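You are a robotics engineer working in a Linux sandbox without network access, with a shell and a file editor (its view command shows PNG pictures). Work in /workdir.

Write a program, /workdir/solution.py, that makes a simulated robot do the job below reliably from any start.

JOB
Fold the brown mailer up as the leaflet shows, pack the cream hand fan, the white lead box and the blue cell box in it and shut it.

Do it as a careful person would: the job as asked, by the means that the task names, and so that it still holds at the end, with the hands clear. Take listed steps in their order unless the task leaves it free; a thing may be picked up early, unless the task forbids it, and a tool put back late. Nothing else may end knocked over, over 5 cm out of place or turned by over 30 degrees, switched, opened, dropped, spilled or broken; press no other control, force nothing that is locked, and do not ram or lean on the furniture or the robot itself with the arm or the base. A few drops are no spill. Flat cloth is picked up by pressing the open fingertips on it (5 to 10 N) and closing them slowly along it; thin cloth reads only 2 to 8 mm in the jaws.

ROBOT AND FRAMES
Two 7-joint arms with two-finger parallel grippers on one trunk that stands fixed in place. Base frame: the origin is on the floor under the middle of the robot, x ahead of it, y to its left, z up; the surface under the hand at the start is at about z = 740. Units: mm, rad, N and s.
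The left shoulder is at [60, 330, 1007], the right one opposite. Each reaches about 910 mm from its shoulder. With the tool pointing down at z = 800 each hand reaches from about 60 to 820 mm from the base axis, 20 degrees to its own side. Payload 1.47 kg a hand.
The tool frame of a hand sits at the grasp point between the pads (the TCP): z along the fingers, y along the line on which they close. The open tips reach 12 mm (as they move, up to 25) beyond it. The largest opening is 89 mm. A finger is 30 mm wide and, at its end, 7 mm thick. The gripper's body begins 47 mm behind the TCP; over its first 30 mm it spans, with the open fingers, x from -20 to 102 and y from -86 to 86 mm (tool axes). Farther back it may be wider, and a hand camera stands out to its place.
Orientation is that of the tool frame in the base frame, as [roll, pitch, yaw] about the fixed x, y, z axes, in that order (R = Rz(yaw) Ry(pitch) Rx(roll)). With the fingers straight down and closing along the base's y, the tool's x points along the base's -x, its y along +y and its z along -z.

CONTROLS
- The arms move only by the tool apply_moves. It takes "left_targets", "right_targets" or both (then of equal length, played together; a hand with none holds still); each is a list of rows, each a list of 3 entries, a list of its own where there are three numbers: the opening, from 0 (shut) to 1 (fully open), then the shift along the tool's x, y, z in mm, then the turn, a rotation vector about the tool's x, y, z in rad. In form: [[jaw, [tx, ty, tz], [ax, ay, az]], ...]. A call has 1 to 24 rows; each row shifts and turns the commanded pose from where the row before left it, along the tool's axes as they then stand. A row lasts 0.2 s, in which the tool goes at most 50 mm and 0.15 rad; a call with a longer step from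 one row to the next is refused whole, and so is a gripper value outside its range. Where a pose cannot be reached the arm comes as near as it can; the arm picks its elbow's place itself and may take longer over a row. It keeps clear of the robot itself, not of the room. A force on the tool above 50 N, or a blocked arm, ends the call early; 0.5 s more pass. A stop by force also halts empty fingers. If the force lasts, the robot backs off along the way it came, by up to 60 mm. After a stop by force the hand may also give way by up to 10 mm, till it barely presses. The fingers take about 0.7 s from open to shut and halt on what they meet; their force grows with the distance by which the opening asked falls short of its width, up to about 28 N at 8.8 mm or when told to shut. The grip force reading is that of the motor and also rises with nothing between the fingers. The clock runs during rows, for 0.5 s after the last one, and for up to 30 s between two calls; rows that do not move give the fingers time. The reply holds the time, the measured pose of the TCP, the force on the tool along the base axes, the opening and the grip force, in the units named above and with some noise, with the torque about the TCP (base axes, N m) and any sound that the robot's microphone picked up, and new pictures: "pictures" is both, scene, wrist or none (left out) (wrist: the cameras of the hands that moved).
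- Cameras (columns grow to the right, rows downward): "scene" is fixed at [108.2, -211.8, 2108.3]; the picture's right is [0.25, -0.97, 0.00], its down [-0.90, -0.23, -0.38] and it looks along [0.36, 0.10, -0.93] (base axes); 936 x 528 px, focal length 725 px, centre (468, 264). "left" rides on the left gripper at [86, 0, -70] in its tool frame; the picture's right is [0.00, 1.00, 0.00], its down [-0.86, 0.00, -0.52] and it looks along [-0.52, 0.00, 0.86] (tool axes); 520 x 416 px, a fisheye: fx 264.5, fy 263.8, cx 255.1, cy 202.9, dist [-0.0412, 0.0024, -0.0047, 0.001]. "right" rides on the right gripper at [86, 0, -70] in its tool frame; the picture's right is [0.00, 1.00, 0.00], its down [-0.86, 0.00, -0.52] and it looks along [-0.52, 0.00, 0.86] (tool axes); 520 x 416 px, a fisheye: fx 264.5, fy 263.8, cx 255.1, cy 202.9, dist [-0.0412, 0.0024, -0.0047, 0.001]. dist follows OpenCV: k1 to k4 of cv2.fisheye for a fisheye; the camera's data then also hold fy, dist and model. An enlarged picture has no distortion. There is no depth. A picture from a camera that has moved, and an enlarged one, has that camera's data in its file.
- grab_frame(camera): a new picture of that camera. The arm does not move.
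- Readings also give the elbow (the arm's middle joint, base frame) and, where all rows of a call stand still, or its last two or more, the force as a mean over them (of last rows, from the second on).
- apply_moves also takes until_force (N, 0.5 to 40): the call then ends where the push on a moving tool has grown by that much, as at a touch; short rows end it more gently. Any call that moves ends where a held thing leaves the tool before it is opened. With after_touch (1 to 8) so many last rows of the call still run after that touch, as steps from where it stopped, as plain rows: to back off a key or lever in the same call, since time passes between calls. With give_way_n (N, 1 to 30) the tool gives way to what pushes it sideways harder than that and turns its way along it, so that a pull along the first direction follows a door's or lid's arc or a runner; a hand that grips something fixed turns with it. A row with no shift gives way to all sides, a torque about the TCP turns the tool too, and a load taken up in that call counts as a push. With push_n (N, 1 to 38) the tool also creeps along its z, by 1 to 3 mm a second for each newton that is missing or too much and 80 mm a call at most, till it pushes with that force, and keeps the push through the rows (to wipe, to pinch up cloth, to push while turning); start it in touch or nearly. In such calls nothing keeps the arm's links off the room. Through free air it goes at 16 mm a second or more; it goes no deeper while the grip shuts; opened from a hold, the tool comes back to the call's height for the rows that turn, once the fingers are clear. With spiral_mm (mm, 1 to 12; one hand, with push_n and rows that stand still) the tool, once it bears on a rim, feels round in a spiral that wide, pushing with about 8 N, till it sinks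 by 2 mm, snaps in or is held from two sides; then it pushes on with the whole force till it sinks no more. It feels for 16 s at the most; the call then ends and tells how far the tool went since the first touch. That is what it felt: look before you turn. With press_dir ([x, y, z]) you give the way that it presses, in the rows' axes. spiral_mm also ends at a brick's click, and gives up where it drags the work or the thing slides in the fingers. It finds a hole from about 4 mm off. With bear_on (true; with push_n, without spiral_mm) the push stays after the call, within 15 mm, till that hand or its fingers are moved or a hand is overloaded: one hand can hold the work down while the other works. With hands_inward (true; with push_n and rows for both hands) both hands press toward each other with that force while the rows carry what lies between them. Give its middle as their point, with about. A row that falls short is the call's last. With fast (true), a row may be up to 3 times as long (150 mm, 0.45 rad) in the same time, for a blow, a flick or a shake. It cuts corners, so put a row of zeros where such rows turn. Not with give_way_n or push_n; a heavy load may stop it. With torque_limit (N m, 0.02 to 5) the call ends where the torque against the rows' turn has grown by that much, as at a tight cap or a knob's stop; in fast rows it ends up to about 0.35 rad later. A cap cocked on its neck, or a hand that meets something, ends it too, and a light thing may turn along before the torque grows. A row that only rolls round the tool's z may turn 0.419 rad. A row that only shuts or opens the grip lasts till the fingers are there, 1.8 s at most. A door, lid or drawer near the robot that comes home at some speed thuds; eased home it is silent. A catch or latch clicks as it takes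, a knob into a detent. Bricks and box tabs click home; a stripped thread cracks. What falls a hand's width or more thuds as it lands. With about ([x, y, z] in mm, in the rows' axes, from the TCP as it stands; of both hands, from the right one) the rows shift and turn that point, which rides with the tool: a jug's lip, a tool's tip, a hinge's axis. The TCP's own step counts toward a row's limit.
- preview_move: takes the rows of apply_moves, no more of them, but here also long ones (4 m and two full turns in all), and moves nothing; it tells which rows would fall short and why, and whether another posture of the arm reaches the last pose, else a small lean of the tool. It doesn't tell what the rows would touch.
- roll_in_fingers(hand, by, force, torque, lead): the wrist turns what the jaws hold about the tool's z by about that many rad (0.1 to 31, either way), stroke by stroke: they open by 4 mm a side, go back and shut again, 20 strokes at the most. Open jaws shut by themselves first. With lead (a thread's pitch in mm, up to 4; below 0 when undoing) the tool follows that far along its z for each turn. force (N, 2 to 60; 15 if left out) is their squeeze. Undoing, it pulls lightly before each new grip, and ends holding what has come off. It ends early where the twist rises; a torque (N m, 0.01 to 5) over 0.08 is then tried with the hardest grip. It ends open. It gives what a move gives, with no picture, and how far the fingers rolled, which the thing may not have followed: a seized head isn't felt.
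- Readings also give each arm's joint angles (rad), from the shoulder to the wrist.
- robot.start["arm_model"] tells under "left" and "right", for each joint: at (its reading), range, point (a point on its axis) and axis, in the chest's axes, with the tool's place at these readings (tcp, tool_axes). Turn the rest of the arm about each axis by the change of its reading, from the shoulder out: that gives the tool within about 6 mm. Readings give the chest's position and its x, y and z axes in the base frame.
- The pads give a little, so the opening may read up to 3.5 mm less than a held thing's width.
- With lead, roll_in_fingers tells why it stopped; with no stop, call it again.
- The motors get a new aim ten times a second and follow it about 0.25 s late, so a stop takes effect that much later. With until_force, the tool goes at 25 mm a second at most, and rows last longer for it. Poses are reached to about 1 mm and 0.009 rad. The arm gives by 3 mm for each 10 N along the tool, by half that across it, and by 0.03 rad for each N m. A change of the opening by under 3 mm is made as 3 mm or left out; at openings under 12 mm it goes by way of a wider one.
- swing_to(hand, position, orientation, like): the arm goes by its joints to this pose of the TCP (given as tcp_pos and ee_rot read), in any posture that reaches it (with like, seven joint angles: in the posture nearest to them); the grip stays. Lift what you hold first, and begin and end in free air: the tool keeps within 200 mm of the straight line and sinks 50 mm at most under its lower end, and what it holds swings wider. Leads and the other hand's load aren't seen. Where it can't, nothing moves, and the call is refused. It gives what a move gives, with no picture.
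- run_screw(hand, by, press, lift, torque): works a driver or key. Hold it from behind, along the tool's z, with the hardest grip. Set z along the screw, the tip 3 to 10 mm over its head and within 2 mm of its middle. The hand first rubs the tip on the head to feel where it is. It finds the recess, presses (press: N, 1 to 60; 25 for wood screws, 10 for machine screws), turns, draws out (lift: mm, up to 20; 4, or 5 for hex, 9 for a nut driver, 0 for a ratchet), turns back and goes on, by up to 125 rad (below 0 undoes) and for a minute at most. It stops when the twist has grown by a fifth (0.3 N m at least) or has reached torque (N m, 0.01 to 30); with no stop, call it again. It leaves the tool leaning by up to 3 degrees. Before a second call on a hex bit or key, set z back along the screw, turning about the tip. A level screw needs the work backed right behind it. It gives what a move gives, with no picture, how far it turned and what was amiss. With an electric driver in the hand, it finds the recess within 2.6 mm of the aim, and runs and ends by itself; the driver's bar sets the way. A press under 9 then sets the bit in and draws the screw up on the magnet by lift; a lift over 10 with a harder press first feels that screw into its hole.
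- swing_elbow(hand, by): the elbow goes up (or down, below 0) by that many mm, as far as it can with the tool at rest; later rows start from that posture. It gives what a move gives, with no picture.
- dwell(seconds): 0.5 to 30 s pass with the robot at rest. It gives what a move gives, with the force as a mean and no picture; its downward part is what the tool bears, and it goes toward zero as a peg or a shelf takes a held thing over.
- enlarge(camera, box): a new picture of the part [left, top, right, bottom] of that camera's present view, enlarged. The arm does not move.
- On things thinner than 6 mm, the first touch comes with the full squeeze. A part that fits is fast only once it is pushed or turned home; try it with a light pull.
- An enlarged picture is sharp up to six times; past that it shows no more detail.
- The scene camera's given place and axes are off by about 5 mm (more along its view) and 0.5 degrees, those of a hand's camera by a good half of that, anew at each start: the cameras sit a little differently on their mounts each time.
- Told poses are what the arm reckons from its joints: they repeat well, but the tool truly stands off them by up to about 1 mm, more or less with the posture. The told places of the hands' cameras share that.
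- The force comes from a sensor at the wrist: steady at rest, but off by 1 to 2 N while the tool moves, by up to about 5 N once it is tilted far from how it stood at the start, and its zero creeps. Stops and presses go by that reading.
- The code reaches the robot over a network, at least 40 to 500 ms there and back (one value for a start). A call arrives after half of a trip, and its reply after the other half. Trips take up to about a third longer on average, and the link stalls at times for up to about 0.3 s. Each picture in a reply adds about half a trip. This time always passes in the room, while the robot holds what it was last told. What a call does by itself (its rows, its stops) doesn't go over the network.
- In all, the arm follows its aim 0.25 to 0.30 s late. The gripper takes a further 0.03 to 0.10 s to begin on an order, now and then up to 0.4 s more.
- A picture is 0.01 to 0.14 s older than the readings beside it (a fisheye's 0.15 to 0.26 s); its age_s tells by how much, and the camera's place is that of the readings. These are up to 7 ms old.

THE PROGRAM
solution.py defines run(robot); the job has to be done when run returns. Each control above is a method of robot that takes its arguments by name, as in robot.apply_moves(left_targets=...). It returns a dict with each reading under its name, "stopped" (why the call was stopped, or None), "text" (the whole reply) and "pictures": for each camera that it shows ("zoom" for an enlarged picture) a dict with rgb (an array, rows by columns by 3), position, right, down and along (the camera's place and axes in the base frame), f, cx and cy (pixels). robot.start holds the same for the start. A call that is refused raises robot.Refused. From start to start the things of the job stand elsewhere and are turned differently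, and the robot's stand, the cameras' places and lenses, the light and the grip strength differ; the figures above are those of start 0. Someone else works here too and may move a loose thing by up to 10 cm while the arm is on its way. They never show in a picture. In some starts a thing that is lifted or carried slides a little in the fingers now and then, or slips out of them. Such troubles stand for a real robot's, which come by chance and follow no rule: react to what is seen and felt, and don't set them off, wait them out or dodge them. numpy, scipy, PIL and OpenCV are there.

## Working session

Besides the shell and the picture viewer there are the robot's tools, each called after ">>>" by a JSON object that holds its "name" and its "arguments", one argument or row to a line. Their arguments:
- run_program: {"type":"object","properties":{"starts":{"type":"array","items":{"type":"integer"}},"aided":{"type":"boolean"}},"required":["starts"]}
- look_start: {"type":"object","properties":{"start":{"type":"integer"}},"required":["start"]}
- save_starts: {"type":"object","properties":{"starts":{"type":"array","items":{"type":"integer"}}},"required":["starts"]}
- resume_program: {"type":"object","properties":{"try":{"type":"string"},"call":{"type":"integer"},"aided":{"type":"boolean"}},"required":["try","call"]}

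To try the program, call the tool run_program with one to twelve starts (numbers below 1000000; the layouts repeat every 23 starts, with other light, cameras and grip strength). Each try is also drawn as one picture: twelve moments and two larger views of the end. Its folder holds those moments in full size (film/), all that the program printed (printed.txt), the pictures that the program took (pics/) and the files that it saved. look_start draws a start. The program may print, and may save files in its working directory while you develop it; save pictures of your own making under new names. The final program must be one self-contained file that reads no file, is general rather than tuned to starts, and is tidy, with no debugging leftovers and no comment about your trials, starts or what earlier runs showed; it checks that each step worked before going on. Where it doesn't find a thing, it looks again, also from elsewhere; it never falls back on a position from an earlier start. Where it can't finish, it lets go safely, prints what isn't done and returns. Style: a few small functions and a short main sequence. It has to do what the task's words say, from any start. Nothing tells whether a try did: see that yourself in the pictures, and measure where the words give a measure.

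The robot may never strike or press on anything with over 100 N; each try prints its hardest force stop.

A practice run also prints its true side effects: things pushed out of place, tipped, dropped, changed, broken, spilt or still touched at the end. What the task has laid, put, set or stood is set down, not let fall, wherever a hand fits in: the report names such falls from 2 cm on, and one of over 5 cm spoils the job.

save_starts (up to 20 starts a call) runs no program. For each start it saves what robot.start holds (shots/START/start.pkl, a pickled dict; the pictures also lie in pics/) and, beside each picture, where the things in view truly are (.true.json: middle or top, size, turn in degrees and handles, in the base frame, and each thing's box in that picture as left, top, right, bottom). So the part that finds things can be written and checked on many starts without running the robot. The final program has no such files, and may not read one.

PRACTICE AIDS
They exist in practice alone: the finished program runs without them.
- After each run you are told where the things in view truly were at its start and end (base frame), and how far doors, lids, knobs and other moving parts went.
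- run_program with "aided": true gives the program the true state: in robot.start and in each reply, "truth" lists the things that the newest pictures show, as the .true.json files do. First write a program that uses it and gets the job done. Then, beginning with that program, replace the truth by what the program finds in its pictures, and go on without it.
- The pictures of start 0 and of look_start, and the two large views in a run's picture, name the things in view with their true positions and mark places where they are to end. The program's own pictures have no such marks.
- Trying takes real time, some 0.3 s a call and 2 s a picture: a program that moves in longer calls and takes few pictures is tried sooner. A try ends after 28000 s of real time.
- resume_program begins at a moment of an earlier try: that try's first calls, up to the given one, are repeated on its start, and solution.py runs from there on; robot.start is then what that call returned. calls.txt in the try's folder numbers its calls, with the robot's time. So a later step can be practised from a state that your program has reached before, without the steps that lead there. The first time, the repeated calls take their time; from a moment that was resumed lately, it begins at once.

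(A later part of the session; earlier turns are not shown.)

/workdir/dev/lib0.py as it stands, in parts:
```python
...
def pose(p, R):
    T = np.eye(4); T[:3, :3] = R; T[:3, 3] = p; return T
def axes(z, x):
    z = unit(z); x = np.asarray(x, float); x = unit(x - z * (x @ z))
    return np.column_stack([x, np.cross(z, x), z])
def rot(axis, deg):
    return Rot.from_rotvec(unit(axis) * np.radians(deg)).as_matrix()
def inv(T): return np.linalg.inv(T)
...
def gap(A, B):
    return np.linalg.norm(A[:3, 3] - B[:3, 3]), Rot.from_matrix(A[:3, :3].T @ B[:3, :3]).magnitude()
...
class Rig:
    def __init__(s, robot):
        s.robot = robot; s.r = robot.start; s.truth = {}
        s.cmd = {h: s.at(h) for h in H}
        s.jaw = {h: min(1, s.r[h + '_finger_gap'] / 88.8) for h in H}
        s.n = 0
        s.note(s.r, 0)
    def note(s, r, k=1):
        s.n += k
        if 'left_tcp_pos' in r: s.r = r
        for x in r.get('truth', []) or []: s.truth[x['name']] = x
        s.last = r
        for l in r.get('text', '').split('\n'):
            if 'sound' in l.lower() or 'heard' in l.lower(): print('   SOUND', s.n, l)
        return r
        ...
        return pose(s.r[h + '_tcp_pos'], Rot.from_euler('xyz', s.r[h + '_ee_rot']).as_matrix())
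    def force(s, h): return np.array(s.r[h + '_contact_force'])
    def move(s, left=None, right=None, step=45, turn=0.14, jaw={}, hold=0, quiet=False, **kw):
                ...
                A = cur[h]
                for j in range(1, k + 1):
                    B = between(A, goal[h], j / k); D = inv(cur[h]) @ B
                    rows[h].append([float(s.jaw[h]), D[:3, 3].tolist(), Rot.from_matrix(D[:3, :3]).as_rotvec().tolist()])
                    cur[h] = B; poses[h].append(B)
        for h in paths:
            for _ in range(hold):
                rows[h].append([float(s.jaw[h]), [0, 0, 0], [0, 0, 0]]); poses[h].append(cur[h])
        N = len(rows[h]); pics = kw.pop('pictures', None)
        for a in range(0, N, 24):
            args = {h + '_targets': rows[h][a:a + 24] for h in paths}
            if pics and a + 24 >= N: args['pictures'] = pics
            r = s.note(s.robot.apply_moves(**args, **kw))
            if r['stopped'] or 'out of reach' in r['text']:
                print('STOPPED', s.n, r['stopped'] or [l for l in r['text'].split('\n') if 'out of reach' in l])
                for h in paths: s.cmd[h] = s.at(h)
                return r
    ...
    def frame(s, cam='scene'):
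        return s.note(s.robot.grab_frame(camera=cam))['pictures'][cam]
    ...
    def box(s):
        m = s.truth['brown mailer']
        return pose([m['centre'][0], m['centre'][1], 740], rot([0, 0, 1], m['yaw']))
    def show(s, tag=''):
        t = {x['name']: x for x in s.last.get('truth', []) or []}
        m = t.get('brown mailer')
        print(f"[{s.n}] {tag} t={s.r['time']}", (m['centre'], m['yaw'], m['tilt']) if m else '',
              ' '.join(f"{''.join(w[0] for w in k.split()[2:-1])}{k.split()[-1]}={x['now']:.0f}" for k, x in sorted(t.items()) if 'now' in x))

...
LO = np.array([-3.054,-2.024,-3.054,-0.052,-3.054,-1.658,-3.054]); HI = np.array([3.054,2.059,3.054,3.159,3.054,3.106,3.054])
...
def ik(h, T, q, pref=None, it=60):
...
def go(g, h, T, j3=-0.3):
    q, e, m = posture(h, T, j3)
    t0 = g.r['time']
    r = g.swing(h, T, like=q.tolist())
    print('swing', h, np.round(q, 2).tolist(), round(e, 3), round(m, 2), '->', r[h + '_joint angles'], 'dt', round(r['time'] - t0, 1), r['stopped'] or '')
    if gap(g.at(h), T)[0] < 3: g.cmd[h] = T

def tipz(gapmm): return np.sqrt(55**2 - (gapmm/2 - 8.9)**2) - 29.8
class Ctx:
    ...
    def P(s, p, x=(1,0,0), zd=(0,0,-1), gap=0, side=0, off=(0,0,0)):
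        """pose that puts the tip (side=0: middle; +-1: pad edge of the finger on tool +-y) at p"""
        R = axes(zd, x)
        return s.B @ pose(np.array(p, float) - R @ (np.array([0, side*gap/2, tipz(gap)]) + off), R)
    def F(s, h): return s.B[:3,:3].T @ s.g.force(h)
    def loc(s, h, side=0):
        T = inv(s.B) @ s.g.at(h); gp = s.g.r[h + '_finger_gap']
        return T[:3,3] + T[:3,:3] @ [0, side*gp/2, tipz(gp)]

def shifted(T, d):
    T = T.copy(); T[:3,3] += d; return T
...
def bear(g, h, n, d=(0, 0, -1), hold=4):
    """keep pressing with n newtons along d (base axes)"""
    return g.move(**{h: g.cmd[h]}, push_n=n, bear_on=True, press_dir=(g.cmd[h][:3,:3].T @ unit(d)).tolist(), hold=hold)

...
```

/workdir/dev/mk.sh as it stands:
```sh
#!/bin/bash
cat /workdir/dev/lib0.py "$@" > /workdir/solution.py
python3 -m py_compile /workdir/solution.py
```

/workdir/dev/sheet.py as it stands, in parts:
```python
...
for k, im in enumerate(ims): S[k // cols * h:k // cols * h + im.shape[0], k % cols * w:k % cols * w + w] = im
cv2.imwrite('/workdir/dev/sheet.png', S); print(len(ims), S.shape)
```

>>> {"name": "run_program", "arguments": {
  "starts": [5,1],
  "aided": true
}}

```text
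start 5: the program ran to its end; ended at 31 s after 24 calls; force stops 0; side effects: mailer is still touched; mailer back is still touched; picture: runs/020_start5/film.png
truly, at the start (base frame, mm): brown mailer middle [514.0, 52.0, 741.0], turned -69.0 degrees; cream hand fan middle [646.0, 377.0, 761.0], turned -78.0 degrees; brown mailer inside top [518.0, 54.0, 743.0], turned -69.0 degrees; white lead box middle [451.0, -251.0, 750.0], turned 117.0 degrees; blue cell box middle [658.0, -346.0, 751.0], turned -169.0 degrees; brown mailer left wall top middle [445.0, 229.0, 741.0], turned to 0.0 degrees (shut 90.0, open 0.0); brown mailer left outer wall middle [458.0, 194.0, 741.0], turned to 0.0 degrees (shut 90.0, open 0.0); brown mailer left inner wall middle [432.0, 263.0, 741.0], turned to 0.0 degrees (shut 90.0, open 0.0); brown mailer left front ear middle [358.0, 152.0, 741.0], turned to -0.0 degrees (shut 90.0, open 0.0); brown mailer right front ear middle [467.0, -127.0, 741.0], turned to -0.0 degrees (shut 90.0, open 0.0); brown mailer left back ear middle [561.0, 232.0, 741.0], turned to 0.0 degrees (shut 90.0, open 0.0); brown mailer right wall top middle [583.0, -125.0, 741.0], turned to 0.0 degrees (shut 90.0, open 0.0); brown mailer right inner wall middle [596.0, -159.0, 741.0], turned to 0.0 degrees (shut 90.0, open 0.0); brown mailer right outer wall middle [569.0, -90.0, 741.0], turned to 0.0 degrees (shut 90.0, open 0.0); brown mailer front wall middle [411.0, 12.0, 741.0], turned to 0.0 degrees (shut 90.0, open 0.0); brown mailer back wall middle [617.0, 92.0, 741.0], turned to -0.0 degrees (shut 90.0, open 0.0)
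truly, at the end (base frame, mm): brown mailer middle [519.0, 53.0, 742.0], turned -69.0 degrees; cream hand fan middle [646.0, 377.0, 761.0], turned -78.0 degrees; brown mailer inside top [522.0, 54.0, 743.0], turned -69.0 degrees; white lead box middle [451.0, -251.0, 750.0], turned 117.0 degrees; blue cell box middle [658.0, -346.0, 751.0], turned -169.0 degrees; brown mailer back wall middle [622.0, 93.0, 741.0], turned to 0.0 degrees (shut 90.0, open 0.0); brown mailer front wall middle [416.0, 13.0, 742.0], turned to 0.9 degrees (shut 90.0, open 0.0); brown mailer right front ear middle [470.0, -126.0, 742.0], turned to -0.1 degrees (shut 90.0, open 0.0); brown mailer lid middle [723.0, 132.0, 741.0], turned to -0.0 degrees (shut 90.0, open 0.0); brown mailer right back ear middle [674.0, -48.0, 742.0], turned to 0.0 degrees (shut 90.0, open 0.0); brown mailer right outer wall middle [573.0, -90.0, 742.0], turned to 0.2 degrees (shut 90.0, open 0.0); brown mailer left back ear middle [567.0, 232.0, 742.0], turned to 0.0 degrees (shut 90.0, open 0.0); brown mailer right lid wing middle [773.0, 8.0, 742.0], turned to 0.0 degrees (shut 90.0, open 0.0); brown mailer left outer wall middle [464.0, 195.0, 742.0], turned to 0.2 degrees (shut 90.0, open 0.0); brown mailer right wall top middle [587.0, -124.0, 742.0], turned to -0.0 degrees (shut 90.0, open 0.0); brown mailer left front ear middle [363.0, 153.0, 742.0], turned to -0.1 degrees (shut 90.0, open 0.0)
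truly, parts that move: brown mailer left wall top turns from 90 (shut) to 0 (open) degrees: 0 at the start, 0 to 0 on the way, 0 at the end; brown mailer left outer wall turns from 90 (shut) to 0 (open) degrees: 0 at the start, 0 to 0.3 on the way, 0.2 at the end; brown mailer left inner wall turns from 90 (shut) to 0 (open) degrees: 0 at the start, 0 to 0 on the way, 0 at the end; brown mailer left front ear turns from 90 (shut) to 0 (open) degrees: -0 at the start, -0.1 to -0 on the way, -0.1 at the end; brown mailer right front ear turns from 90 (shut) to 0 (open) degrees: -0 at the start, -0.1 to -0 on the way, -0.1 at the end; brown mailer left back ear turns from 90 (shut) to 0 (open) degrees: 0 at the start, 0 to 0 on the way, 0 at the end; brown mailer right wall top turns from 90 (shut) to 0 (open) degrees: 0 at the start, 0 to 0 on the way, -0 at the end; brown mailer right inner wall turns from 90 (shut) to 0 (open) degrees: 0 at the start, 0 to 0 on the way, 0 at the end
swing left [0.54, 0.41, -0.16, 1.87, 0.45, 0.7, 0.44] 0.0 1.29 -> [0.55, 0.417, -0.173, 1.869, 0.454, 0.7, 0.438] dt 4.4 
swing right [0.98, 0.14, -0.3, 2.24, 0.02, 0.7, 2.02] 0.0 0.92 -> [1.044, 0.143, -0.356, 2.244, 0.026, 0.7, 2.014] dt 5.8 
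[21.4 86.6  3.5] [-4.3 -5.7 18.6]
pre [  30.7 -141.     0.4] [ 0.4 -5.8  3.5] [-2.6 -3.1 17.1]
(15, 8, 4, 0) [  30.4 -139.8   13.7] [-0.4 -4.1 -0.2] [-2.1 -2.  16.7]
(16, 8, 4, 12) [  30.3 -139.3   15.3] [-0.4 -3.8  0.2] [-3.5 -2.9 18.6]
(17, 8, 4, 25) [  28.7 -137.2   18. ] [-0.5  0.3  0.6] [-3.4 -2.7 17.9]
[10]  t=21.0 ([518.0, 53.0, 742.0], -69.0, 0) bwall=0 fwall=1 lbear=0 lfear=-0 lowall=0 lid=-0 rbear=0 rfear=-0 rlwing=0 rowall=0 rwtop=-0
(18, 8, 17, 25) [  29.6 -137.3   18.7] [-0.2  0.2  0.5] [-3.  -2.6 17.9]
[12]  t=23.1 ([518.0, 53.0, 742.0], -69.0, 0) bwall=0 fwall=1 lbear=0 lfear=-0 lowall=0 lid=-0 rbear=0 rfear=-0 rlwing=0 rowall=0 rwtop=-0
(19, 8, 30, 25) [  29.7 -136.7   20.4] [-0.2  0.1  0.3] [-3.  -2.4 18. ]
[14]  t=25.2 ([519.0, 53.0, 742.0], -69.0, 0) bwall=0 fwall=1 lbear=0 llwing=0 lowall=0 lid=-0 rbear=0 rfear=-0 rlwing=0 rowall=0 rwtop=-0
(19, 1, 30, 25) [  29.  -137.3   20.1] [0.  0.4 0.8] [-3.1 -2.7 18.2]
[16]  t=26.8 ([519.0, 53.0, 742.0], -69.0, 0) bwall=0 fwall=1 lbear=0 lfear=-0 lowall=0 lid=-0 rbear=0 rfear=-0 rlwing=0 rowall=0 rwtop=-0
(19, -6, 30, 25) [  29.5 -136.8   19.8] [-0.7  0.3  0.5] [-3.2 -2.7 18.4]
[18]  t=28.3 ([519.0, 53.0, 742.0], -69.0, 0) bwall=0 fwall=1 lbear=0 lfear=-0 lowall=0 lid=-0 rbear=0 rfear=-0 rlwing=0 rowall=0 rwtop=-0
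up [  29.5 -137.1   29.5] [-0.   0.4  0.4] [-2.8 -2.1 17.8]
[20]  t=29.2 ([519.0, 53.0, 742.0], -69.0, 0) bwall=0 fwall=1 lbear=0 lfear=-0 lowall=0 lid=-0 rbear=0 rfear=-0 rlwing=0 rowall=0 rwtop=-0
back [  28.6 -140.2   29.9] [0.1 0.6 0.3] [-3.1 -2.6 18. ]
[22]  t=30.1 ([519.0, 53.0, 742.0], -69.0, 0) bwall=0 fwall=1 lbear=0 lfear=-0 lowall=0 lid=-0 rbear=0 rfear=-0 rlwing=0 rowall=0 rwtop=-0
back [  29.4 -142.5   30.1] [-0.4  0.6  0.6] [-3.  -2.4 18.3]
[24]  t=31.0 ([519.0, 53.0, 742.0], -69.0, 0) bwall=0 fwall=1 lbear=0 lfear=-0 lowall=0 lid=-0 rbear=0 rfear=-0 rlwing=0 rowall=0 rwtop=-0

start 1: the program ran to its end; ended at 7 s after 19 calls; force stops 0; side effects: none; picture: runs/020_start1/film.png
truly, at the start (base frame, mm): brown mailer middle [350.0, 66.0, 741.0], turned -97.0 degrees; cream hand fan middle [414.0, 423.0, 761.0], turned -58.0 degrees; brown mailer inside top [354.0, 66.0, 743.0], turned -97.0 degrees; white lead box middle [612.0, -282.0, 750.0], turned -119.0 degrees; blue cell box middle [356.0, -295.0, 751.0], turned -147.0 degrees; brown mailer right back ear middle [440.0, -96.0, 741.0], turned to 0.0 degrees (shut 90.0, open 0.0); brown mailer right wall top middle [326.0, -122.0, 741.0], turned to 0.0 degrees (shut 90.0, open 0.0); brown mailer right lid wing middle [553.0, -93.0, 741.0], turned to 0.0 degrees (shut 90.0, open 0.0); brown mailer right outer wall middle [331.0, -85.0, 741.0], turned to 0.0 degrees (shut 90.0, open 0.0); brown mailer right inner wall middle [322.0, -159.0, 741.0], turned to 0.0 degrees (shut 90.0, open 0.0); brown mailer left back ear middle [476.0, 201.0, 741.0], turned to 0.0 degrees (shut 90.0, open 0.0); brown mailer left outer wall middle [368.0, 217.0, 741.0], turned to 0.0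 degrees (shut 90.0, open 0.0); brown mailer left wall top middle [373.0, 255.0, 741.0], turned to 0.0 degrees (shut 90.0, open 0.0); brown mailer back wall middle [459.0, 53.0, 741.0], turned to -0.0 degrees (shut 90.0, open 0.0); brown mailer left inner wall middle [377.0, 291.0, 741.0], turned to 0.0 degrees (shut 90.0, open 0.0); brown mailer left lid wing middle [586.0, 171.0, 741.0], turned to 0.0 degrees (shut 90.0, open 0.0)
truly, at the end (base frame, mm): brown mailer middle [350.0, 66.0, 741.0], turned -97.0 degrees; cream hand fan middle [414.0, 423.0, 761.0], turned -58.0 degrees; brown mailer inside top [354.0, 66.0, 743.0], turned -97.0 degrees; white lead box middle [612.0, -282.0, 750.0], turned -119.0 degrees; blue cell box middle [356.0, -295.0, 751.0], turned -147.0 degrees; brown mailer back wall middle [459.0, 53.0, 741.0], turned to -0.0 degrees (shut 90.0, open 0.0); brown mailer right back ear middle [440.0, -96.0, 741.0], turned to 0.0 degrees (shut 90.0, open 0.0); brown mailer right outer wall middle [331.0, -85.0, 741.0], turned to 0.0 degrees (shut 90.0, open 0.0); brown mailer right wall top middle [326.0, -122.0, 741.0], turned to 0.0 degrees (shut 90.0, open 0.0); brown mailer front wall middle [240.0, 80.0, 741.0], turned to 0.0 degrees (shut 90.0, open 0.0); brown mailer right inner wall middle [322.0, -159.0, 741.0], turned to 0.0 degrees (shut 90.0, open 0.0); brown mailer lid middle [567.0, 39.0, 741.0], turned to -0.0 degrees (shut 90.0, open 0.0); brown mailer right lid wing middle [553.0, -93.0, 741.0], turned to 0.0 degrees (shut 90.0, open 0.0); brown mailer right front ear middle [223.0, -69.0, 741.0], turned to -0.0 degrees (shut 90.0, open 0.0); brown mailer left back ear middle [476.0, 201.0, 741.0], turned to 0.0 degrees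 (shut 90.0, open 0.0); brown mailer left outer wall middle [368.0, 217.0, 741.0], turned to 0.0 degrees (shut 90.0, open 0.0)
truly, parts that move: brown mailer right back ear turns from 90 (shut) to 0 (open) degrees: 0 at the start, 0 to 0 on the way, 0 at the end; brown mailer right wall top turns from 90 (shut) to 0 (open) degrees: 0 at the start, 0 to 0 on the way, 0 at the end; brown mailer right lid wing turns from 90 (shut) to 0 (open) degrees: 0 at the start, 0 to 0 on the way, 0 at the end; brown mailer right outer wall turns from 90 (shut) to 0 (open) degrees: 0 at the start, 0 to 0 on the way, 0 at the end; brown mailer right inner wall turns from 90 (shut) to 0 (open) degrees: 0 at the start, 0 to 0 on the way, 0 at the end; brown mailer left back ear turns from 90 (shut) to 0 (open) degrees: 0 at the start, 0 to 0 on the way, 0 at the end; brown mailer left outer wall turns from 90 (shut) to 0 (open) degrees: 0 at the start, 0 to 0 on the way, 0 at the end; brown mailer left wall top turns from 90 (shut) to 0 (open) degrees: 0 at the start, 0 to 0 on the way, 0 at the end
swing right [1.07, 0.07, -0.3, 2.13, 0.02, 0.95, 2.33] 0.0 0.72 -> [0.855, 0.065, -0.08, 2.129, 0.012, 0.949, 2.339] dt 6.3 
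right 0 0
     x=280: every row is in reach
     x=240: every row is in reach
     x=200: every row is in reach
right 0 25
     x=280: every row is in reach
     x=240: every row is in reach
     x=200: every row is in reach
right 150 0
     x=280: every row is in reach
     x=240: every row is in reach
     x=200: every row is in reach
right 150 25
     x=280: every row is in reach
     x=240: right hand would fall short: row 2 (row 2: the arm would meet the robot's body; short by 40.0 mm and 0.0 rad; another posture of the arm reaches the last pose)
     x=200: right hand would fall short: row 2 (row 2: joint 4, 7 at its end (1 is at the shoulder); short by 74.0 mm and 0.0 rad; another posture of the arm reaches the last pose)
right 300 0
     x=280: every row is in reach
     x=240: every row is in reach
     x=200: every row is in reach
right 300 25
     x=280: right hand would fall short: row 2 (row 2: joint 2, 4 at its end (1 is at the shoulder); short by 110.0 mm and 0.0 rad; another posture of the arm reaches the last pose)
     x=240: right hand would fall short: row 1, 2 (row 1: joint 2, 4 at its end (1 is at the shoulder); short by 23.0 mm and 0.035 rad; another posture of the arm reaches the last po
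     x=200: right hand would fall short: row 1, 2 (row 1: joint 2, 4 at its end (1 is at the shoulder); short by 47.0 mm and 0.07 rad; no clear posture reaches the last pose from her
```

```bash
cd /workdir; ls runs | tail -2; cat runs/020_*/printed.txt | cut -c1-170; cat runs/021_*/printed.txt | cut -c1-200
```

```text
020_start1
020_start5
swing right [1.07, 0.07, -0.3, 2.13, 0.02, 0.95, 2.33] 0.0 0.72 -> [0.855, 0.065, -0.08, 2.129, 0.012, 0.949, 2.339] dt 6.3 
right 0 0
     x=280: every row is in reach
     x=240: every row is in reach
     x=200: every row is in reach
right 0 25
     x=280: every row is in reach
     x=240: every row is in reach
     x=200: every row is in reach
right 150 0
     x=280: every row is in reach
     x=240: every row is in reach
     x=200: every row is in reach
right 150 25
     x=280: every row is in reach
     x=240: right hand would fall short: row 2 (row 2: the arm would meet the robot's body; short by 40.0 mm and 0.0 rad; another posture of the arm reaches the last pose
     x=200: right hand would fall short: row 2 (row 2: joint 4, 7 at its end (1 is at the shoulder); short by 74.0 mm and 0.0 rad; another posture of the arm reaches the 
right 300 0
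     x=280: every row is in reach
     x=240: every row is in reach
     x=200: every row is in reach
right 300 25
     x=280: right hand would fall short: row 2 (row 2: joint 2, 4 at its end (1 is at the shoulder); short by 110.0 mm and 0.0 rad; another posture of the arm reaches the
     x=240: right hand would fall short: row 1, 2 (row 1: joint 2, 4 at its end (1 is at the shoulder); short by 23.0 mm and 0.035 rad; another posture of the arm reaches
     x=200: right hand would fall short: row 1, 2 (row 1: joint 2, 4 at its end (1 is at the shoulder); short by 47.0 mm and 0.07 rad; no clear posture reaches the last p
swing left [0.54, 0.41, -0.16, 1.87, 0.45, 0.7, 0.44] 0.0 1.29 -> [0.55, 0.417, -0.173, 1.869, 0.454, 0.7, 0.438] dt 4.4 
swing right [0.98, 0.14, -0.3, 2.24, 0.02, 0.7, 2.02] 0.0 0.92 -> [1.044, 0.143, -0.356, 2.244, 0.026, 0.7, 2.014] dt 5.8 
[21.4 86.6  3.5] [-4.3 -5.7 18.6]
pre [  30.7 -141.     0.4] [ 0.4 -5.8  3.5] [-2.6 -3.1 17.1]
(15, 8, 4, 0) [  30.4 -139.8   13.7] [-0.4 -4.1 -0.2] [-2.1 -2.  16.7]
(16, 8, 4, 12) [  30.3 -139.3   15.3] [-0.4 -3.8  0.2] [-3.5 -2.9 18.6]
(17, 8, 4, 25) [  28.7 -137.2   18. ] [-0.5  0.3  0.6] [-3.4 -2.7 17.9]
[10]  t=21.0 ([518.0, 53.0, 742.0], -69.0, 0) bwall=0 fwall=1 lbear=0 lfear=-0 lowall=0 lid=-0 rbear=0 rfear=-0 rlwing=0 rowall=0 rwtop=-0
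(18, 8, 17, 25) [  29.6 -137.3   18.7] [-0.2  0.2  0.5] [-3.  -2.6 17.9]
[12]  t=23.1 ([518.0, 53.0, 742.0], -69.0, 0) bwall=0 fwall=1 lbear=0 lfear=-0 lowall=0 lid=-0 rbear=0 rfear=-0 rlwing=0 rowall=0 rwtop=-0
(19, 8, 30, 25) [  29.7 -136.7   20.4] [-0.2  0.1  0.3] [-3.  -2.4 18. ]
[14]  t=25.2 ([519.0, 53.0, 742.0], -69.0, 0) bwall=0 fwall=1 lbear=0 llwing=0 lowall=0 lid=-0 rbear=0 rfear=-0 rlwing=0 rowall=0 rwtop=-0
(19, 1, 30, 25) [  29.  -137.3   20.1] [0.  0.4 0.8] [-3.1 -2.7 18.2]
[16]  t=26.8 ([519.0, 53.0, 742.0], -69.0, 0) bwall=0 fwall=1 lbear=0 lfear=-0 lowall=0 lid=-0 rbear=0 rfear=-0 rlwing=0 rowall=0 rwtop=-0
(19, -6, 30, 25) [  29.5 -136.8   19.8] [-0.7  0.3  0.5] [-3.2 -2.7 18.4]
[18]  t=28.3 ([519.0, 53.0, 742.0], -69.0, 0) bwall=0 fwall=1 lbear=0 lfear=-0 lowall=0 lid=-0 rbear=0 rfear=-0 rlwing=0 rowall=0 rwtop=-0
up [  29.5 -137.1   29.5] [-0.   0.4  0.4] [-2.8 -2.1 17.8]
[20]  t=29.2 ([519.0, 53.0, 742.0], -69.0, 0) bwall=0 fwall=1 lbear=0 lfear=-0 lowall=0 lid=-0 rbear=0 rfear=-0 rlwing=0 rowall=0 rwtop=-0
back [  28.6 -140.2   29.9] [0.1 0.6 0.3] [-3.1 -2.6 18. ]
[22]  t=30.1 ([519.0, 53.0, 742.0], -69.0, 0) bwall=0 fwall=1 lbear=0 lfear=-0 lowall=0 lid=-0 rbear=0 rfear=-0 rlwing=0 rowall=0 rwtop=-0
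back [  29.4 -142.5   30.1] [-0.4  0.6  0.6] [-3.  -2.4 18.3]
[24]  t=31.0 ([519.0, 53.0, 742.0], -69.0, 0) bwall=0 fwall=1 lbear=0 lfear=-0 lowall=0 lid=-0 rbear=0 rfear=-0 rlwing=0 rowall=0 rwtop=-0cat: 'runs/021_*/printed.txt': No such file or directory
```

```bash
cd /workdir; cat > dev/e8.py <<'E'
def run(robot):
    g = Rig(robot); B = g.box(); c = Ctx(g, B); P, F, loc = c.P, c.F, c.loc
    U = -85; R0 = axes((0,0,-1), (-1,0,0)); TZ = tipz(88.8)
    def Q(v, z, l, s=0):
        R = rot([1,0,0], l) @ R0
        return c.B @ pose(np.array([U, v, z]) - R @ [0, -44.4, TZ - s], R)
    def D(z): return P((0, 60, z), (0, 1, 0), gap=88.8)
    go(g, 'right', D(100)); g.move(right=D(12)); g.move(right=D(3), step=4); bear(g, 'right', 6); print(loc('right'), F('right'))
    g.move(right=shifted(g.cmd['right'], [-38, 0, 0]), step=5, push_n=6); print('dragged', loc('right'), F('right'))
    g.move(right=shifted(g.cmd['right'], [0, 0, 30]), jaw=dict(right=0)); g.frame(); g.show(); c.B = B = g.box()
    def Hh(z): return P((15, -35, z), (0, 1, 0), (-np.sin(0.35), 0, -np.cos(0.35)))
    g.move(right=Hh(20)); go(g, 'left', Q(-155, 100, 20))
    g.move(right=Hh(5), left=Q(-155, 10, 20), step=25); bear(g, 'right', 18)
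    def W(a, l, s, pre=0):
        ar = np.radians(a); e = np.array([-np.cos(ar), np.sin(ar)]); n = np.array([-np.sin(ar), -np.cos(ar)])
        E = np.array([-76.4, 1.4]) + (67.1 - pre) * e + 1.4 * n
        if a + l < 90: return Q(*E, l, s)
        return Q(*(E - s * e), l)
    def meas(tag):
        p = loc('left', -1); f = F('left'); g.frame('left'); t = {x['name']: x for x in g.last['truth']}
        print(tag, p, f, 'M', round(float((p[1] + 76.4) * (f[2] - 0.4) - (p[2] - 1.4) * f[1])), 'wall', t.get('brown mailer front wall', {}).get('now'), F('right'))
    g.move(left=[W(0, 20, 14, -8), W(0, 20, 14, 2)], step=8); meas(0)
    def lean(a): return np.interp(a, [0, 30, 50, 90, 120], [20, 40, 40, 10, 0])
    last = 0
    for a in (15, 30, 5, 45, 10, 60, 20, 90, 40, 120, 60, 140, 70):
        g.move(left=[W(x, lean(x), 14, np.interp(x, [0, 30], [2.5, 0])) for x in np.linspace(last, a, int(abs(a - last) / 8) + 2)[1:]], hold=2); meas(a); last = a
        if a == 30 and np.linalg.norm(F('left')) < 1.5: return
    g.note(robot.dwell(seconds=15)); meas('later')
E
dev/mk.sh dev/e8.py; sed -i "s/^    print('swing'.*/    if e > 0.01 or m < 0.1 or r['stopped']: print('swing', h, np.round(q, 2).tolist(), round(e, 3), round(m, 2), r['stopped'] or '')/" dev/lib0.py; dev/mk.sh dev/e8.py
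```

```text
(no output)
```

>>> {"name": "run_program", "arguments": {
  "starts": [5],
  "aided": true
}}

```text
start 5: the program ran to its end; ended at 69 s after 41 calls; force stops 0; side effects: mailer is still touched; picture: runs/021_start5/film.png
truly, at the start (base frame, mm): brown mailer middle [514.0, 52.0, 741.0], turned -69.0 degrees; cream hand fan middle [646.0, 377.0, 761.0], turned -78.0 degrees; brown mailer inside top [518.0, 54.0, 743.0], turned -69.0 degrees; white lead box middle [451.0, -251.0, 750.0], turned 117.0 degrees; blue cell box middle [658.0, -346.0, 751.0], turned -169.0 degrees; brown mailer left wall top middle [445.0, 229.0, 741.0], turned to 0.0 degrees (shut 90.0, open 0.0); brown mailer left outer wall middle [458.0, 194.0, 741.0], turned to 0.0 degrees (shut 90.0, open 0.0); brown mailer left inner wall middle [432.0, 263.0, 741.0], turned to 0.0 degrees (shut 90.0, open 0.0); brown mailer left front ear middle [358.0, 152.0, 741.0], turned to -0.0 degrees (shut 90.0, open 0.0); brown mailer right front ear middle [467.0, -127.0, 741.0], turned to -0.0 degrees (shut 90.0, open 0.0); brown mailer left back ear middle [561.0, 232.0, 741.0], turned to 0.0 degrees (shut 90.0, open 0.0); brown mailer right wall top middle [583.0, -125.0, 741.0], turned to 0.0 degrees (shut 90.0, open 0.0); brown mailer right inner wall middle [596.0, -159.0, 741.0], turned to 0.0 degrees (shut 90.0, open 0.0); brown mailer right outer wall middle [569.0, -90.0, 741.0], turned to 0.0 degrees (shut 90.0, open 0.0); brown mailer front wall middle [411.0, 12.0, 741.0], turned to 0.0 degrees (shut 90.0, open 0.0); brown mailer back wall middle [617.0, 92.0, 741.0], turned to -0.0 degrees (shut 90.0, open 0.0)
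truly, at the end (base frame, mm): brown mailer middle [505.0, 51.0, 741.0], turned -75.0 degrees; cream hand fan middle [646.0, 377.0, 761.0], turned -78.0 degrees; brown mailer inside top [508.0, 52.0, 743.0], turned -75.0 degrees; white lead box middle [451.0, -251.0, 750.0], turned 117.0 degrees; blue cell box middle [658.0, -346.0, 751.0], turned -169.0 degrees; brown mailer front wall middle [414.0, 26.0, 770.0], turned to 58.8 degrees (shut 90.0, open 0.0); brown mailer left front ear middle [375.0, 171.0, 769.0], turned to 0.0 degrees (shut 90.0, open 0.0); brown mailer left outer wall middle [464.0, 198.0, 742.0], turned to 0.1 degrees (shut 90.0, open 0.0); brown mailer right outer wall middle [545.0, -96.0, 742.0], turned to 0.2 degrees (shut 90.0, open 0.0); brown mailer right front ear middle [454.0, -118.0, 769.0], turned to 0.0 degrees (shut 90.0, open 0.0); brown mailer back wall middle [611.0, 80.0, 741.0], turned to -0.0 degrees (shut 90.0, open 0.0); brown mailer left wall top middle [454.0, 234.0, 742.0], turned to -0.0 degrees (shut 90.0, open 0.0); brown mailer right wall top middle [555.0, -132.0, 742.0], turned to -0.1 degrees (shut 90.0, open 0.0); brown mailer left inner wall middle [444.0, 270.0, 742.0], turned to -0.0 degrees (shut 90.0, open 0.0); brown mailer right back ear middle [650.0, -64.0, 742.0], turned to 0.0 degrees (shut 90.0, open 0.0); brown mailer right inner wall middle [565.0, -167.0, 742.0], turned to -0.0 degrees (shut 90.0, open 0.0)
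truly, parts that move: brown mailer left wall top turns from 90 (shut) to 0 (open) degrees: 0 at the start, 0 to 0 on the way, -0 at the end; brown mailer left outer wall turns from 90 (shut) to 0 (open) degrees: 0 at the start, 0 to 0.1 on the way, 0.1 at the end; brown mailer left inner wall turns from 90 (shut) to 0 (open) degrees: 0 at the start, 0 to 0 on the way, -0 at the end; brown mailer left front ear turns from 90 (shut) to 0 (open) degrees: -0 at the start, -0 to -0 on the way, 0 at the end; brown mailer right front ear turns from 90 (shut) to 0 (open) degrees: -0 at the start, -0 to -0 on the way, 0 at the end; brown mailer left back ear turns from 90 (shut) to 0 (open) degrees: 0 at the start, 0 to 0.1 on the way, 0.1 at the end; brown mailer right wall top turns from 90 (shut) to 0 (open) degrees: 0 at the start, -0.1 to 0 on the way, -0.1 at the end; brown mailer right inner wall turns from 90 (shut) to 0 (open) degrees: 0 at the start, 0 to 0 on the way, -0 at the end
[ 0.  61.2  2.9] [ 0.3 -2.2  6.6]
dragged [-13.   27.4   3. ] [1.  2.5 6.3]
OFF 6 right 4.5 0.002 ["right joints allow a turn about the tool's z of: [3.142, -3.84]"]
[7]  t=11.3 ([492.0, 51.0, 741.0], -69.0, 0) bwall=0 fwall=0 lbear=0 lfear=0 llwing=0 lowall=0 lwtop=0 lid=-0 rbear=0 rowall=0 rwtop=0
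OFF 8 right 4.1 0.003 ["right joints allow a turn about the tool's z of: [3.491, -3.84]"]
swing left [1.02, -0.21, -0.21, 2.62, -0.6, 0.68, -3.06] 0.0 -0.01 
0 [ -85.7 -137.8  -12.5] [-0.5 -2.5  0.5] M -41 wall 0.2 [ 1.  -5.  17.9]
15 [ -85.4 -133.7    4.5] [-0.8 -1.9 -2.6] M 178 wall 11.6 [ 1.  -2.  17.1]
30 [ -85.5 -126.7   23. ] [-1.1 -2.5 -3.1] M 230 wall 26.0 [ 0.7 -1.6 18.3]
5 [ -85.  -135.6   -6.5] [ 0.3 -0.1  0.2] M 11 wall 9.6 [ 0.6 -1.5 18. ]
45 [ -85.6 -117.7   37.4] [-0.3 -4.1 -2.4] M 262 wall 39.9 [ 0.1 -0.3 17.5]
10 [ -85.2 -134.7   -0.8] [ 0.2 -0.2  0.2] M 11 wall 17.2 [-0.  -0.1 17.7]
60 [ -85.2 -106.5   47.4] [ 0.2 -4.2 -0.5] M 218 wall 52.9 [-0.4  0.9 16.6]
20 [ -84.5 -131.    11.9] [0.2 0.  0.4] M 0 wall 24.2 [-0.1  0.3 18.8]
90 [-84.9 -79.4  57. ] [-0.1 -4.5  2.7] M 241 wall 80.8 [-0.2  0.5 18.5]
40 [ -85.3 -119.2   33.6] [ 0.1 -0.3  0.3] M 13 wall 39.7 [-0.2  0.5 18.5]
120 [-84.1 -54.7  52.9] [-2.7 -7.   7.4] M 512 wall 106.6 [-0.5  1.9 17.9]
60 [ -84.6 -104.1   47.4] [ 0.4 -0.6 -0.1] M 41 wall 54.6 [-0.2  0.5 18.4]
140 [-83.6 -43.7  43.7] [ -1.3 -11.9  12.7] M 906 wall 108.3 [-0.4  7.3 16.5]
70 [-85.2 -95.9  51.1] [0.1 0.1 0.2] M 1 wall 58.8 [ 0.8  4.4 17.7]
later [-85.2 -96.   51.2] [ 0.1 -0.   0.1] M 8 wall 58.8 [ 1.6  2.9 19. ]
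```

```bash
mkdir -p /workdir/dev/p; cd /workdir; cat > dev/p/a_core.py <<'E'
import numpy as np, cv2
from scipy.spatial.transform import Rotation as Rot

TABLE = 740.0
HAND = {1: 'right', -1: 'left'}
U, V, Z = np.eye(3)


def unit(v):
    return np.asarray(v, float) / np.linalg.norm(v)


def cos(deg):
    return np.cos(np.radians(deg))


def sin(deg):
    return np.sin(np.radians(deg))


def pose(p=(0, 0, 0), R=np.eye(3)):
    T = np.eye(4)
    T[:3, :3], T[:3, 3] = R, p
    return T


def turned(axis, deg, about=(0, 0, 0)):
    R = Rot.from_rotvec(unit(axis) * np.radians(deg)).as_matrix()
    return pose(about - R @ about, R)


def step_between(A, B):
    """Shift and turn that take pose A to pose B, in A's axes."""
    D = np.linalg.inv(A) @ B
    return D[:3, 3], Rot.from_matrix(D[:3, :3]).as_rotvec()


def tip_reach(gap):
    """How far the fingertips stand beyond the TCP at this opening."""
    return np.sqrt(55 ** 2 - (gap / 2 - 8.9) ** 2) - 29.8


def tips(p, lean=(0, 0), cam=V, gap=0, off=(0, 0, 0)):
    """Hand pose with the fingertips (plus off, in tool axes) at p. The hand leans by
    lean degrees toward +u and +v, and its camera stands out toward cam."""
    z = -unit([*np.tan(np.radians(lean)), 1])
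    x = unit(cam - z * (cam @ z))
    R = np.column_stack([x, np.cross(z, x), z])
    return pose(p - R @ (np.array(off) + [0, 0, tip_reach(gap)]), R)


class Stuck(Exception):
    pass


class Rig:
    """Both arms, moved by poses given in the frame `box`."""

    def __init__(self, robot):
        self.robot, self.reading, self.box = robot, robot.start, pose((0, 0, TABLE))
        self.aim = {s: self.measured(s) for s in HAND}
        self.gap = {s: self.opening(s) for s in HAND}

    def call(self, name, **args):
        reply = getattr(self.robot, name)(**args)
        if 'left_tcp_pos' in reply:
            self.reading = reply
        return reply

    def measured(self, s):
        r, h = self.reading, HAND[s]
        return pose(r[h + '_tcp_pos'], Rot.from_euler('xyz', r[h + '_ee_rot']).as_matrix())

    def here(self, s):
        return np.linalg.inv(self.box) @ self.aim[s]

    def opening(self, s):
        return self.reading[HAND[s] + '_finger_gap']

    def force(self, s):
        return self.box[:3, :3].T @ self.reading[HAND[s] + '_contact_force']

    def move(self, paths, gaps=None, speed=45, turn=0.14, rest=0, **options):
        """Take the hands through their lists of poses, all in step. Tells whether they got there."""
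        paths = {s: [self.box @ T for T in (p if isinstance(p, list) else [p])] for s, p in paths.items()}
        self.gap.update(gaps or {})
        ways = {s: [self.aim[s]] for s in paths}
        for i in range(max(map(len, paths.values()))):
            steps = {s: step_between(ways[s][-1], p[min(i, len(p) - 1)]) for s, p in paths.items()}
            n = int(max(max(np.linalg.norm(d) / speed, np.linalg.norm(w) / turn) for d, w in steps.values()) + 0.999) or 1
            for s, (d, w) in steps.items():
                A = ways[s][-1]
                ways[s] += [A @ pose(d * k / n, Rot.from_rotvec(w * k / n).as_matrix()) for k in range(1, n + 1)]
        ways = {s: way + way[-1:] * rest for s, way in ways.items()}
        for first in range(0, len(ways[s]) - 1, 24):
            parts = {s: way[first:first + 25] for s, way in ways.items()}
            rows = {HAND[s] + '_targets': [[min(1.0, self.gap[s] / 88.8), *(x.tolist() for x in step_between(A, B))]
                                           for A, B in zip(part, part[1:])] for s, part in parts.items()}
            reply = self.call('apply_moves', **rows, **options)
            short = bool(reply['stopped']) or 'out of reach' in reply['text']
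            for s, part in parts.items():
                self.aim[s] = self.measured(s) if short or 'push_n' in options else part[-1]
            if short:
                if 'until_force' not in options: print('SHORT', reply['time'], reply['stopped'] or [l for l in reply['text'].split('\n') if 'out of reach' in l])  # DEV
                return False
        return True

    def shift(self, s, d, **options):
        return self.move({s: pose(d) @ self.here(s)}, **options)

    def grip(self, s, gap):
        self.move({s: self.here(s)}, {s: gap})
        return self.opening(s)

    def press(self, s, T, force=15):
        """Bring the shut tips down to T and keep bearing on what lies there."""
        self.move({s: pose(2 * Z) @ T}, speed=12)
        self.move({s: self.here(s)}, rest=4, push_n=force, bear_on=True, press_dir=(-self.aim[s][2, :3]).tolist())

    def swing(self, s, T):
        T = self.box @ T
        aside = np.arctan2(T[1, 3] + 330 * s, T[0, 3] - 60)
        self.call('swing_to', hand=HAND[s], position=T[:3, 3].tolist(), like=[s * aside + 0.2, 0.1, -0.2, 2.1, 0, 1.0, s * aside * s],
                  orientation=Rot.from_matrix(T[:3, :3]).as_euler('xyz').tolist())
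        self.aim[s] = self.measured(s)

E
cat > dev/p/y_dev.py <<'E'
np.set_printoptions(precision=1, suppress=True, linewidth=200)
class DevRig(Rig):
    n = 0
    def __init__(self, robot):
        super().__init__(robot); self.truth = {}; self.note(robot.start); self.sc = robot.start.get('pictures', {}).get('scene')
    def note(self, r):
        self.last = {x['name']: x for x in r.get('truth', []) or []}; self.truth.update(self.last)
    def call(self, name, **a):
        r = super().call(name, **a); self.n += 1
        if r.get('truth'): self.note(r)
        for l in r.get('text', '').split('\n'):
            if 'sound' in l.lower() or 'heard' in l.lower(): print('   SOUND', self.n, l)
        return r
    def true_box(self):
        m = self.truth['brown mailer']
        return pose([m['centre'][0], m['centre'][1], TABLE]) @ turned(Z, m['yaw'])
    def snap(self, tag='', half=260, cam=None):
        if self.sc is None: self.sc = self.call('grab_frame', camera='scene')['pictures']['scene']
        if cam: self.call('grab_frame', camera=cam)
        else:
            c = self.sc; d = self.box[:3, 3] + self.box[:3, 1] * 40 + [0, 0, 60] - c['position']; z = d @ c['along']
            u = c['cx'] + c['f'] * (d @ c['right']) / z; v = c['cy'] + c['f'] * (d @ c['down']) / z; r = half * c['f'] / z
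            self.call('enlarge', camera='scene', box=[int(b) for b in (max(0, u - r * 1.3), max(0, v - r), min(936, u + r * 1.3), min(528, v + r))])
        m = self.last.get('brown mailer'); d = ''
        if m:
            D = np.linalg.inv(self.box) @ self.true_box(); d = f"d=({D[0,3]:.0f},{D[1,3]:.0f},{m['centre'][2]-741:.0f}) {np.degrees(np.arctan2(D[1,0], D[0,0])):.0f}deg t{m['tilt']}"
        print(f"[{self.n}] {tag} t={self.reading['time']:.0f}", d, ' '.join(f"{''.join(w[0] for w in k.split()[2:])}={x['now']:.0f}" for k, x in sorted(self.last.items()) if 'now' in x and abs(x['now']) > 0.5))
    def say(self, tag):
        print(f"  ({self.n}) {tag}", *(f"{HAND[s][0]}:{(np.linalg.inv(self.box) @ self.measured(s) @ [0, 0, tip_reach(self.opening(s)), 1])[:3]} F{self.force(s)} g{self.opening(s):.0f}" for s in (-1, 1)))
E
cat > dev/p/m_fold.py <<'E'

# The mailer's frame: u to the right, v toward the lid, z up, from the middle of the floor's underside.
HALF_U, HALF_V, CARD = 118.2, 76.4, 2.8
WALL, FLAP_END = 67.0, 259.5
OVERFOLD = 160


def rest_pose(s):
    return tips((s * 260, -90, 190), (s * 10, 0))


def fold_front_wall(rig, s):
    """Lift the wall's overhanging end from beyond the table's edge and crease it down over the floor."""
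    def at(deg, out=0):
        along, outward = np.array([0, -cos(deg), sin(deg)]), np.array([0, -sin(deg), -cos(deg)])
        hinge = np.array([s * 98, -HALF_V, CARD / 2]) + outward * CARD / 2
        if deg < 68:
            inset = np.interp(deg, [0, 40], [3, 0]) - out
            return tips(hinge + along * (WALL - inset), (0, -22), off=(15.5, 0, -16))
        return tips(hinge + along * 55 + outward * 4, (0, -22), off=(11.5, 0, -4))
    holder = tips((-s * 20, 25, CARD), (-s * 18, 0))
    rig.move({s: pose(90 * Z) @ at(0, 16), -s: pose(30 * Z) @ holder}, {s: 0, -s: 0})
    rig.press(-s, holder, 17)
    rig.move({s: at(0, 16)}, speed=25)
    rig.move({s: [at(deg) for deg in range(0, 41, 5)]}, speed=8); rig.say('40')
    rig.move({s: [at(deg) for deg in range(48, OVERFOLD + 1, 8)]}, speed=12, rest=2); rig.say('over'); rig.snap('over')
    rig.move({s: [at(deg) for deg in range(OVERFOLD - 20, 59, -20)] + [pose(60 * Z) @ at(60)]})
    rig.shift(-s, 110 * Z)


def pinch_front_wall(rig, s):
    grasp = tips((s * 60, -HALF_V, 42), (s * 22, 0), -s * U)
    rig.move({s: pose(60 * Z) @ grasp}, {s: 60})
    rig.move({s: grasp}, speed=25)
    rig.grip(s, 0)
    return grasp


def fold_back_wall(rig, s):
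    """One hand rolls the blank up by the front wall so that the other gets under the lid's wing."""
    def at(deg, u, r, lean):
        return tips((s * u, HALF_V + r * cos(deg) + 14 * sin(deg), r * sin(deg) - 6 * cos(deg)), (s * lean[0], lean[1]))
    def wing(deg):
        return at(deg, 138, 165, (48, np.interp(deg, [30, 90], [-15, 20])))
    grasp = pinch_front_wall(rig, -s); rig.say('pinched')
    rig.move({-s: turned(V, -s * 15, -s * FLAP_END * U) @ grasp}, speed=15)
    under = tips((s * 138, 232, 52), (s * 48, -15))
    rig.move({s: [pose((s * 90, -150, 130)) @ under, pose((s * 70, 0, 40)) @ under, pose((s * 50, 0, 0)) @ under]})
    rig.move({s: under}, speed=20); rig.snap('under')
    rig.move({-s: grasp}, speed=15)
    rig.grip(-s, 60)
    holder = tips((-s * 25, 0, CARD), (-s * 28, -8), s * U)
    rig.move({-s: [pose(45 * Z) @ grasp, pose(85 * Z) @ holder]})
    rig.move({-s: pose(40 * Z) @ holder}, {-s: 0}, rest=2)
    rig.press(-s, holder); rig.say('held'); rig.snap('held')
    rig.move({s: [wing(deg) for deg in range(25, 86, 10)]}, speed=20, rest=1); rig.say('85'); rig.snap('85')
    rig.move({s: [wing(deg) for deg in range(75, 34, -10)]}, speed=30)
    holder = tips((-s * 222, 20, CARD), (-s * 12, 0))
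    rig.move({-s: [pose(90 * Z) @ rig.here(-s), pose(90 * Z) @ holder, pose(20 * Z) @ holder]})
    rig.press(-s, holder, 18); rig.snap('moved')
    over = [at(100, 80, 140, (42, 22)), at(112, 20, 110, (35, 18)), at(124, 10, 90, (28, 12)), at(136, 10, 72, (20, 10)),
            at(148, 10, 58, (15, 10)), at(OVERFOLD, 10, 52, (15, 10))]
    rig.move({s: [wing(deg) for deg in range(45, 96, 10)] + over[:2]}, speed=20); rig.say('112')
    rig.move({s: over[2:]}, speed=15, rest=2); rig.say('over'); rig.snap('over')
    rig.move({s: over[-2::-1] + [wing(85), wing(75), pose(s * 90 * U) @ wing(75)]}, speed=30)
    rig.move({s: rest_pose(s), -s: pose(100 * Z) @ holder})
E
cat > dev/p/z_run.py <<'E'

def run(robot):
    rig = DevRig(robot); rig.box = rig.true_box()
    s = 1 if rig.box[0, 0] < 0 else -1
    for h in HAND: rig.swing(h, tips((h * 120, -20, 190)))
    for _ in range(3):
        need = (rig.box @ [s * 98, -143.5, 0, 1])[0] - (EDGE - 16)
        if need < 6: break
        T = tips((0, 60, CARD), gap=88.8)
        rig.move({-s: pose(25 * Z) @ T, s: rest_pose(s)}); rig.press(-s, T, 6)
        rig.shift(-s, rig.box[0, :3] * -need * 1.4, speed=5, push_n=6); rig.shift(-s, 40 * Z)
        rig.snap('dragged'); rig.box = rig.true_box()
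    fold_front_wall(rig, s); rig.snap('front'); rig.box = rig.true_box()
    fold_back_wall(rig, s); rig.snap('back')
EDGE = 338
E
cat > dev/mk <<'E'
#!/bin/bash
cat /workdir/dev/p/*.py > /workdir/solution.py && python3 -m py_compile /workdir/solution.py
E
chmod +x dev/mk; dev/mk
cat > dev/mock.py <<'E'
import sys, pickle, json, glob, numpy as np, importlib.util, io, contextlib
from scipy.spatial.transform import Rotation as Rot
sys.path.insert(0, '/workdir/dev')
from lib0 import fk, ik, LO, HI, pose
class Mock:
    class Refused(Exception): pass
    def __init__(s, n):
        s.start = pickle.load(open(f'/workdir/shots/{n}/start.pkl', 'rb'))
        tr = {}
        for f in glob.glob(f'/workdir/shots/{n}/pics/*.true.json'):
            for v in json.load(open(f)).values():
                if isinstance(v, list): tr.update({x['name']: x for x in v})
        s.start['truth'] = list(tr.values())
        s.q = {h: np.array(s.start[h + '_joint angles']) for h in ('left', 'right')}
        s.T = {h: pose(s.start[h + '_tcp_pos'], Rot.from_euler('xyz', s.start[h + '_ee_rot']).as_matrix()) for h in s.q}
        s.gap = {h: 88.8 for h in s.q}; s.t = 0; s.n = 0; s.bad = {}; s.log = []
    def reply(s):
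        s.n += 1
        r = dict(time=s.t, stopped=None, text='', truth=s.start['truth'], pictures=s.start['pictures'])
        for h in s.q:
            r[h + '_tcp_pos'] = s.T[h][:3, 3].tolist(); r[h + '_ee_rot'] = Rot.from_matrix(s.T[h][:3, :3]).as_euler('xyz').tolist()
            r[h + '_finger_gap'] = s.gap[h]; r[h + '_contact_force'] = [0, 0, 0.]; r[h + '_joint angles'] = s.q[h].tolist()
        return r
    def solve(s, h):
        q, e = ik(h, s.T[h], s.q[h], np.array([0, 0.2, -0.2, 0, 0, 0, 0]), 25); s.q[h] = q
        m = np.minimum(q - LO, HI - q); f = sys._getframe(); names = []
        while f:
            if f.f_code.co_filename.endswith('solution.py'): names.append(f'{f.f_code.co_name}:{f.f_lineno}')
            f = f.f_back
        key = [n for n in names if n.split(':')[0] not in ('call', 'move', 'shift', 'grip', 'press', 'swing', 'go')][0]
        why = 'reach' if e > 0.01 else f'J{m.argmin()+1}' if m.min() < 0.08 else 'straight' if q[3] < 0.75 else None
        if why: s.bad.setdefault(f'{key} {h[0]} {why}', 0); s.bad[f'{key} {h[0]} {why}'] += 1
        return key
    def apply_moves(s, left_targets=None, right_targets=None, **kw):
        rows = {h: r for h, r in (('left', left_targets), ('right', right_targets)) if r}
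        for i in range(len(next(iter(rows.values())))):
            for h, r in rows.items():
                j, d, w = r[i]; assert np.linalg.norm(d) <= 50.01 and np.linalg.norm(w) <= 0.1501 and 0 <= j <= 1
                s.T[h] = s.T[h] @ pose(d, Rot.from_rotvec(w).as_matrix()); s.gap[h] = j * 88.8; key = s.solve(h)
            s.t += 0.2; s.log.append((key, dict(s.T), dict(s.gap), dict(s.q)))
        s.t += 0.7
        return s.reply()
    def swing_to(s, hand, position, orientation, like=None):
        s.T[hand] = pose(position, Rot.from_euler('xyz', orientation).as_matrix()); s.q[hand] = ik(hand, s.T[hand], like)[0]; s.solve(hand); s.t += 4
        return s.reply()
    def __getattr__(s, k): return lambda **a: s.reply()
def load():
    sp = importlib.util.spec_from_file_location('solution', '/workdir/solution.py'); m = importlib.util.module_from_spec(sp); sp.loader.exec_module(m); return m
if __name__ == '__main__':
    m = load(); m.MOCK = True
    for n in map(int, sys.argv[1:]):
        r = Mock(n); m.EDGE = 9999
        with contextlib.redirect_stdout(io.StringIO()): m.run(r)
        b = [x for x in r.start['truth'] if x['name'] == 'brown mailer'][0]
        print(n, b['centre'][:2], b['yaw'], f'{r.t:.0f}s {r.n} calls', r.bad)
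E
python3 dev/mock.py 5 0 1 8 13 15
```

```text
5 [514.0, 52.0] -69.0 69s 39 calls {}
0 [495.0, -150.0] -64.0 69s 39 calls {}
1 [350.0, 66.0] -97.0 69s 39 calls {}
8 [519.0, -93.0] -119.0 69s 39 calls {}
13 [508.0, -63.0] -86.0 69s 39 calls {}
15 [504.0, 82.0] -60.0 69s 39 calls {}
```

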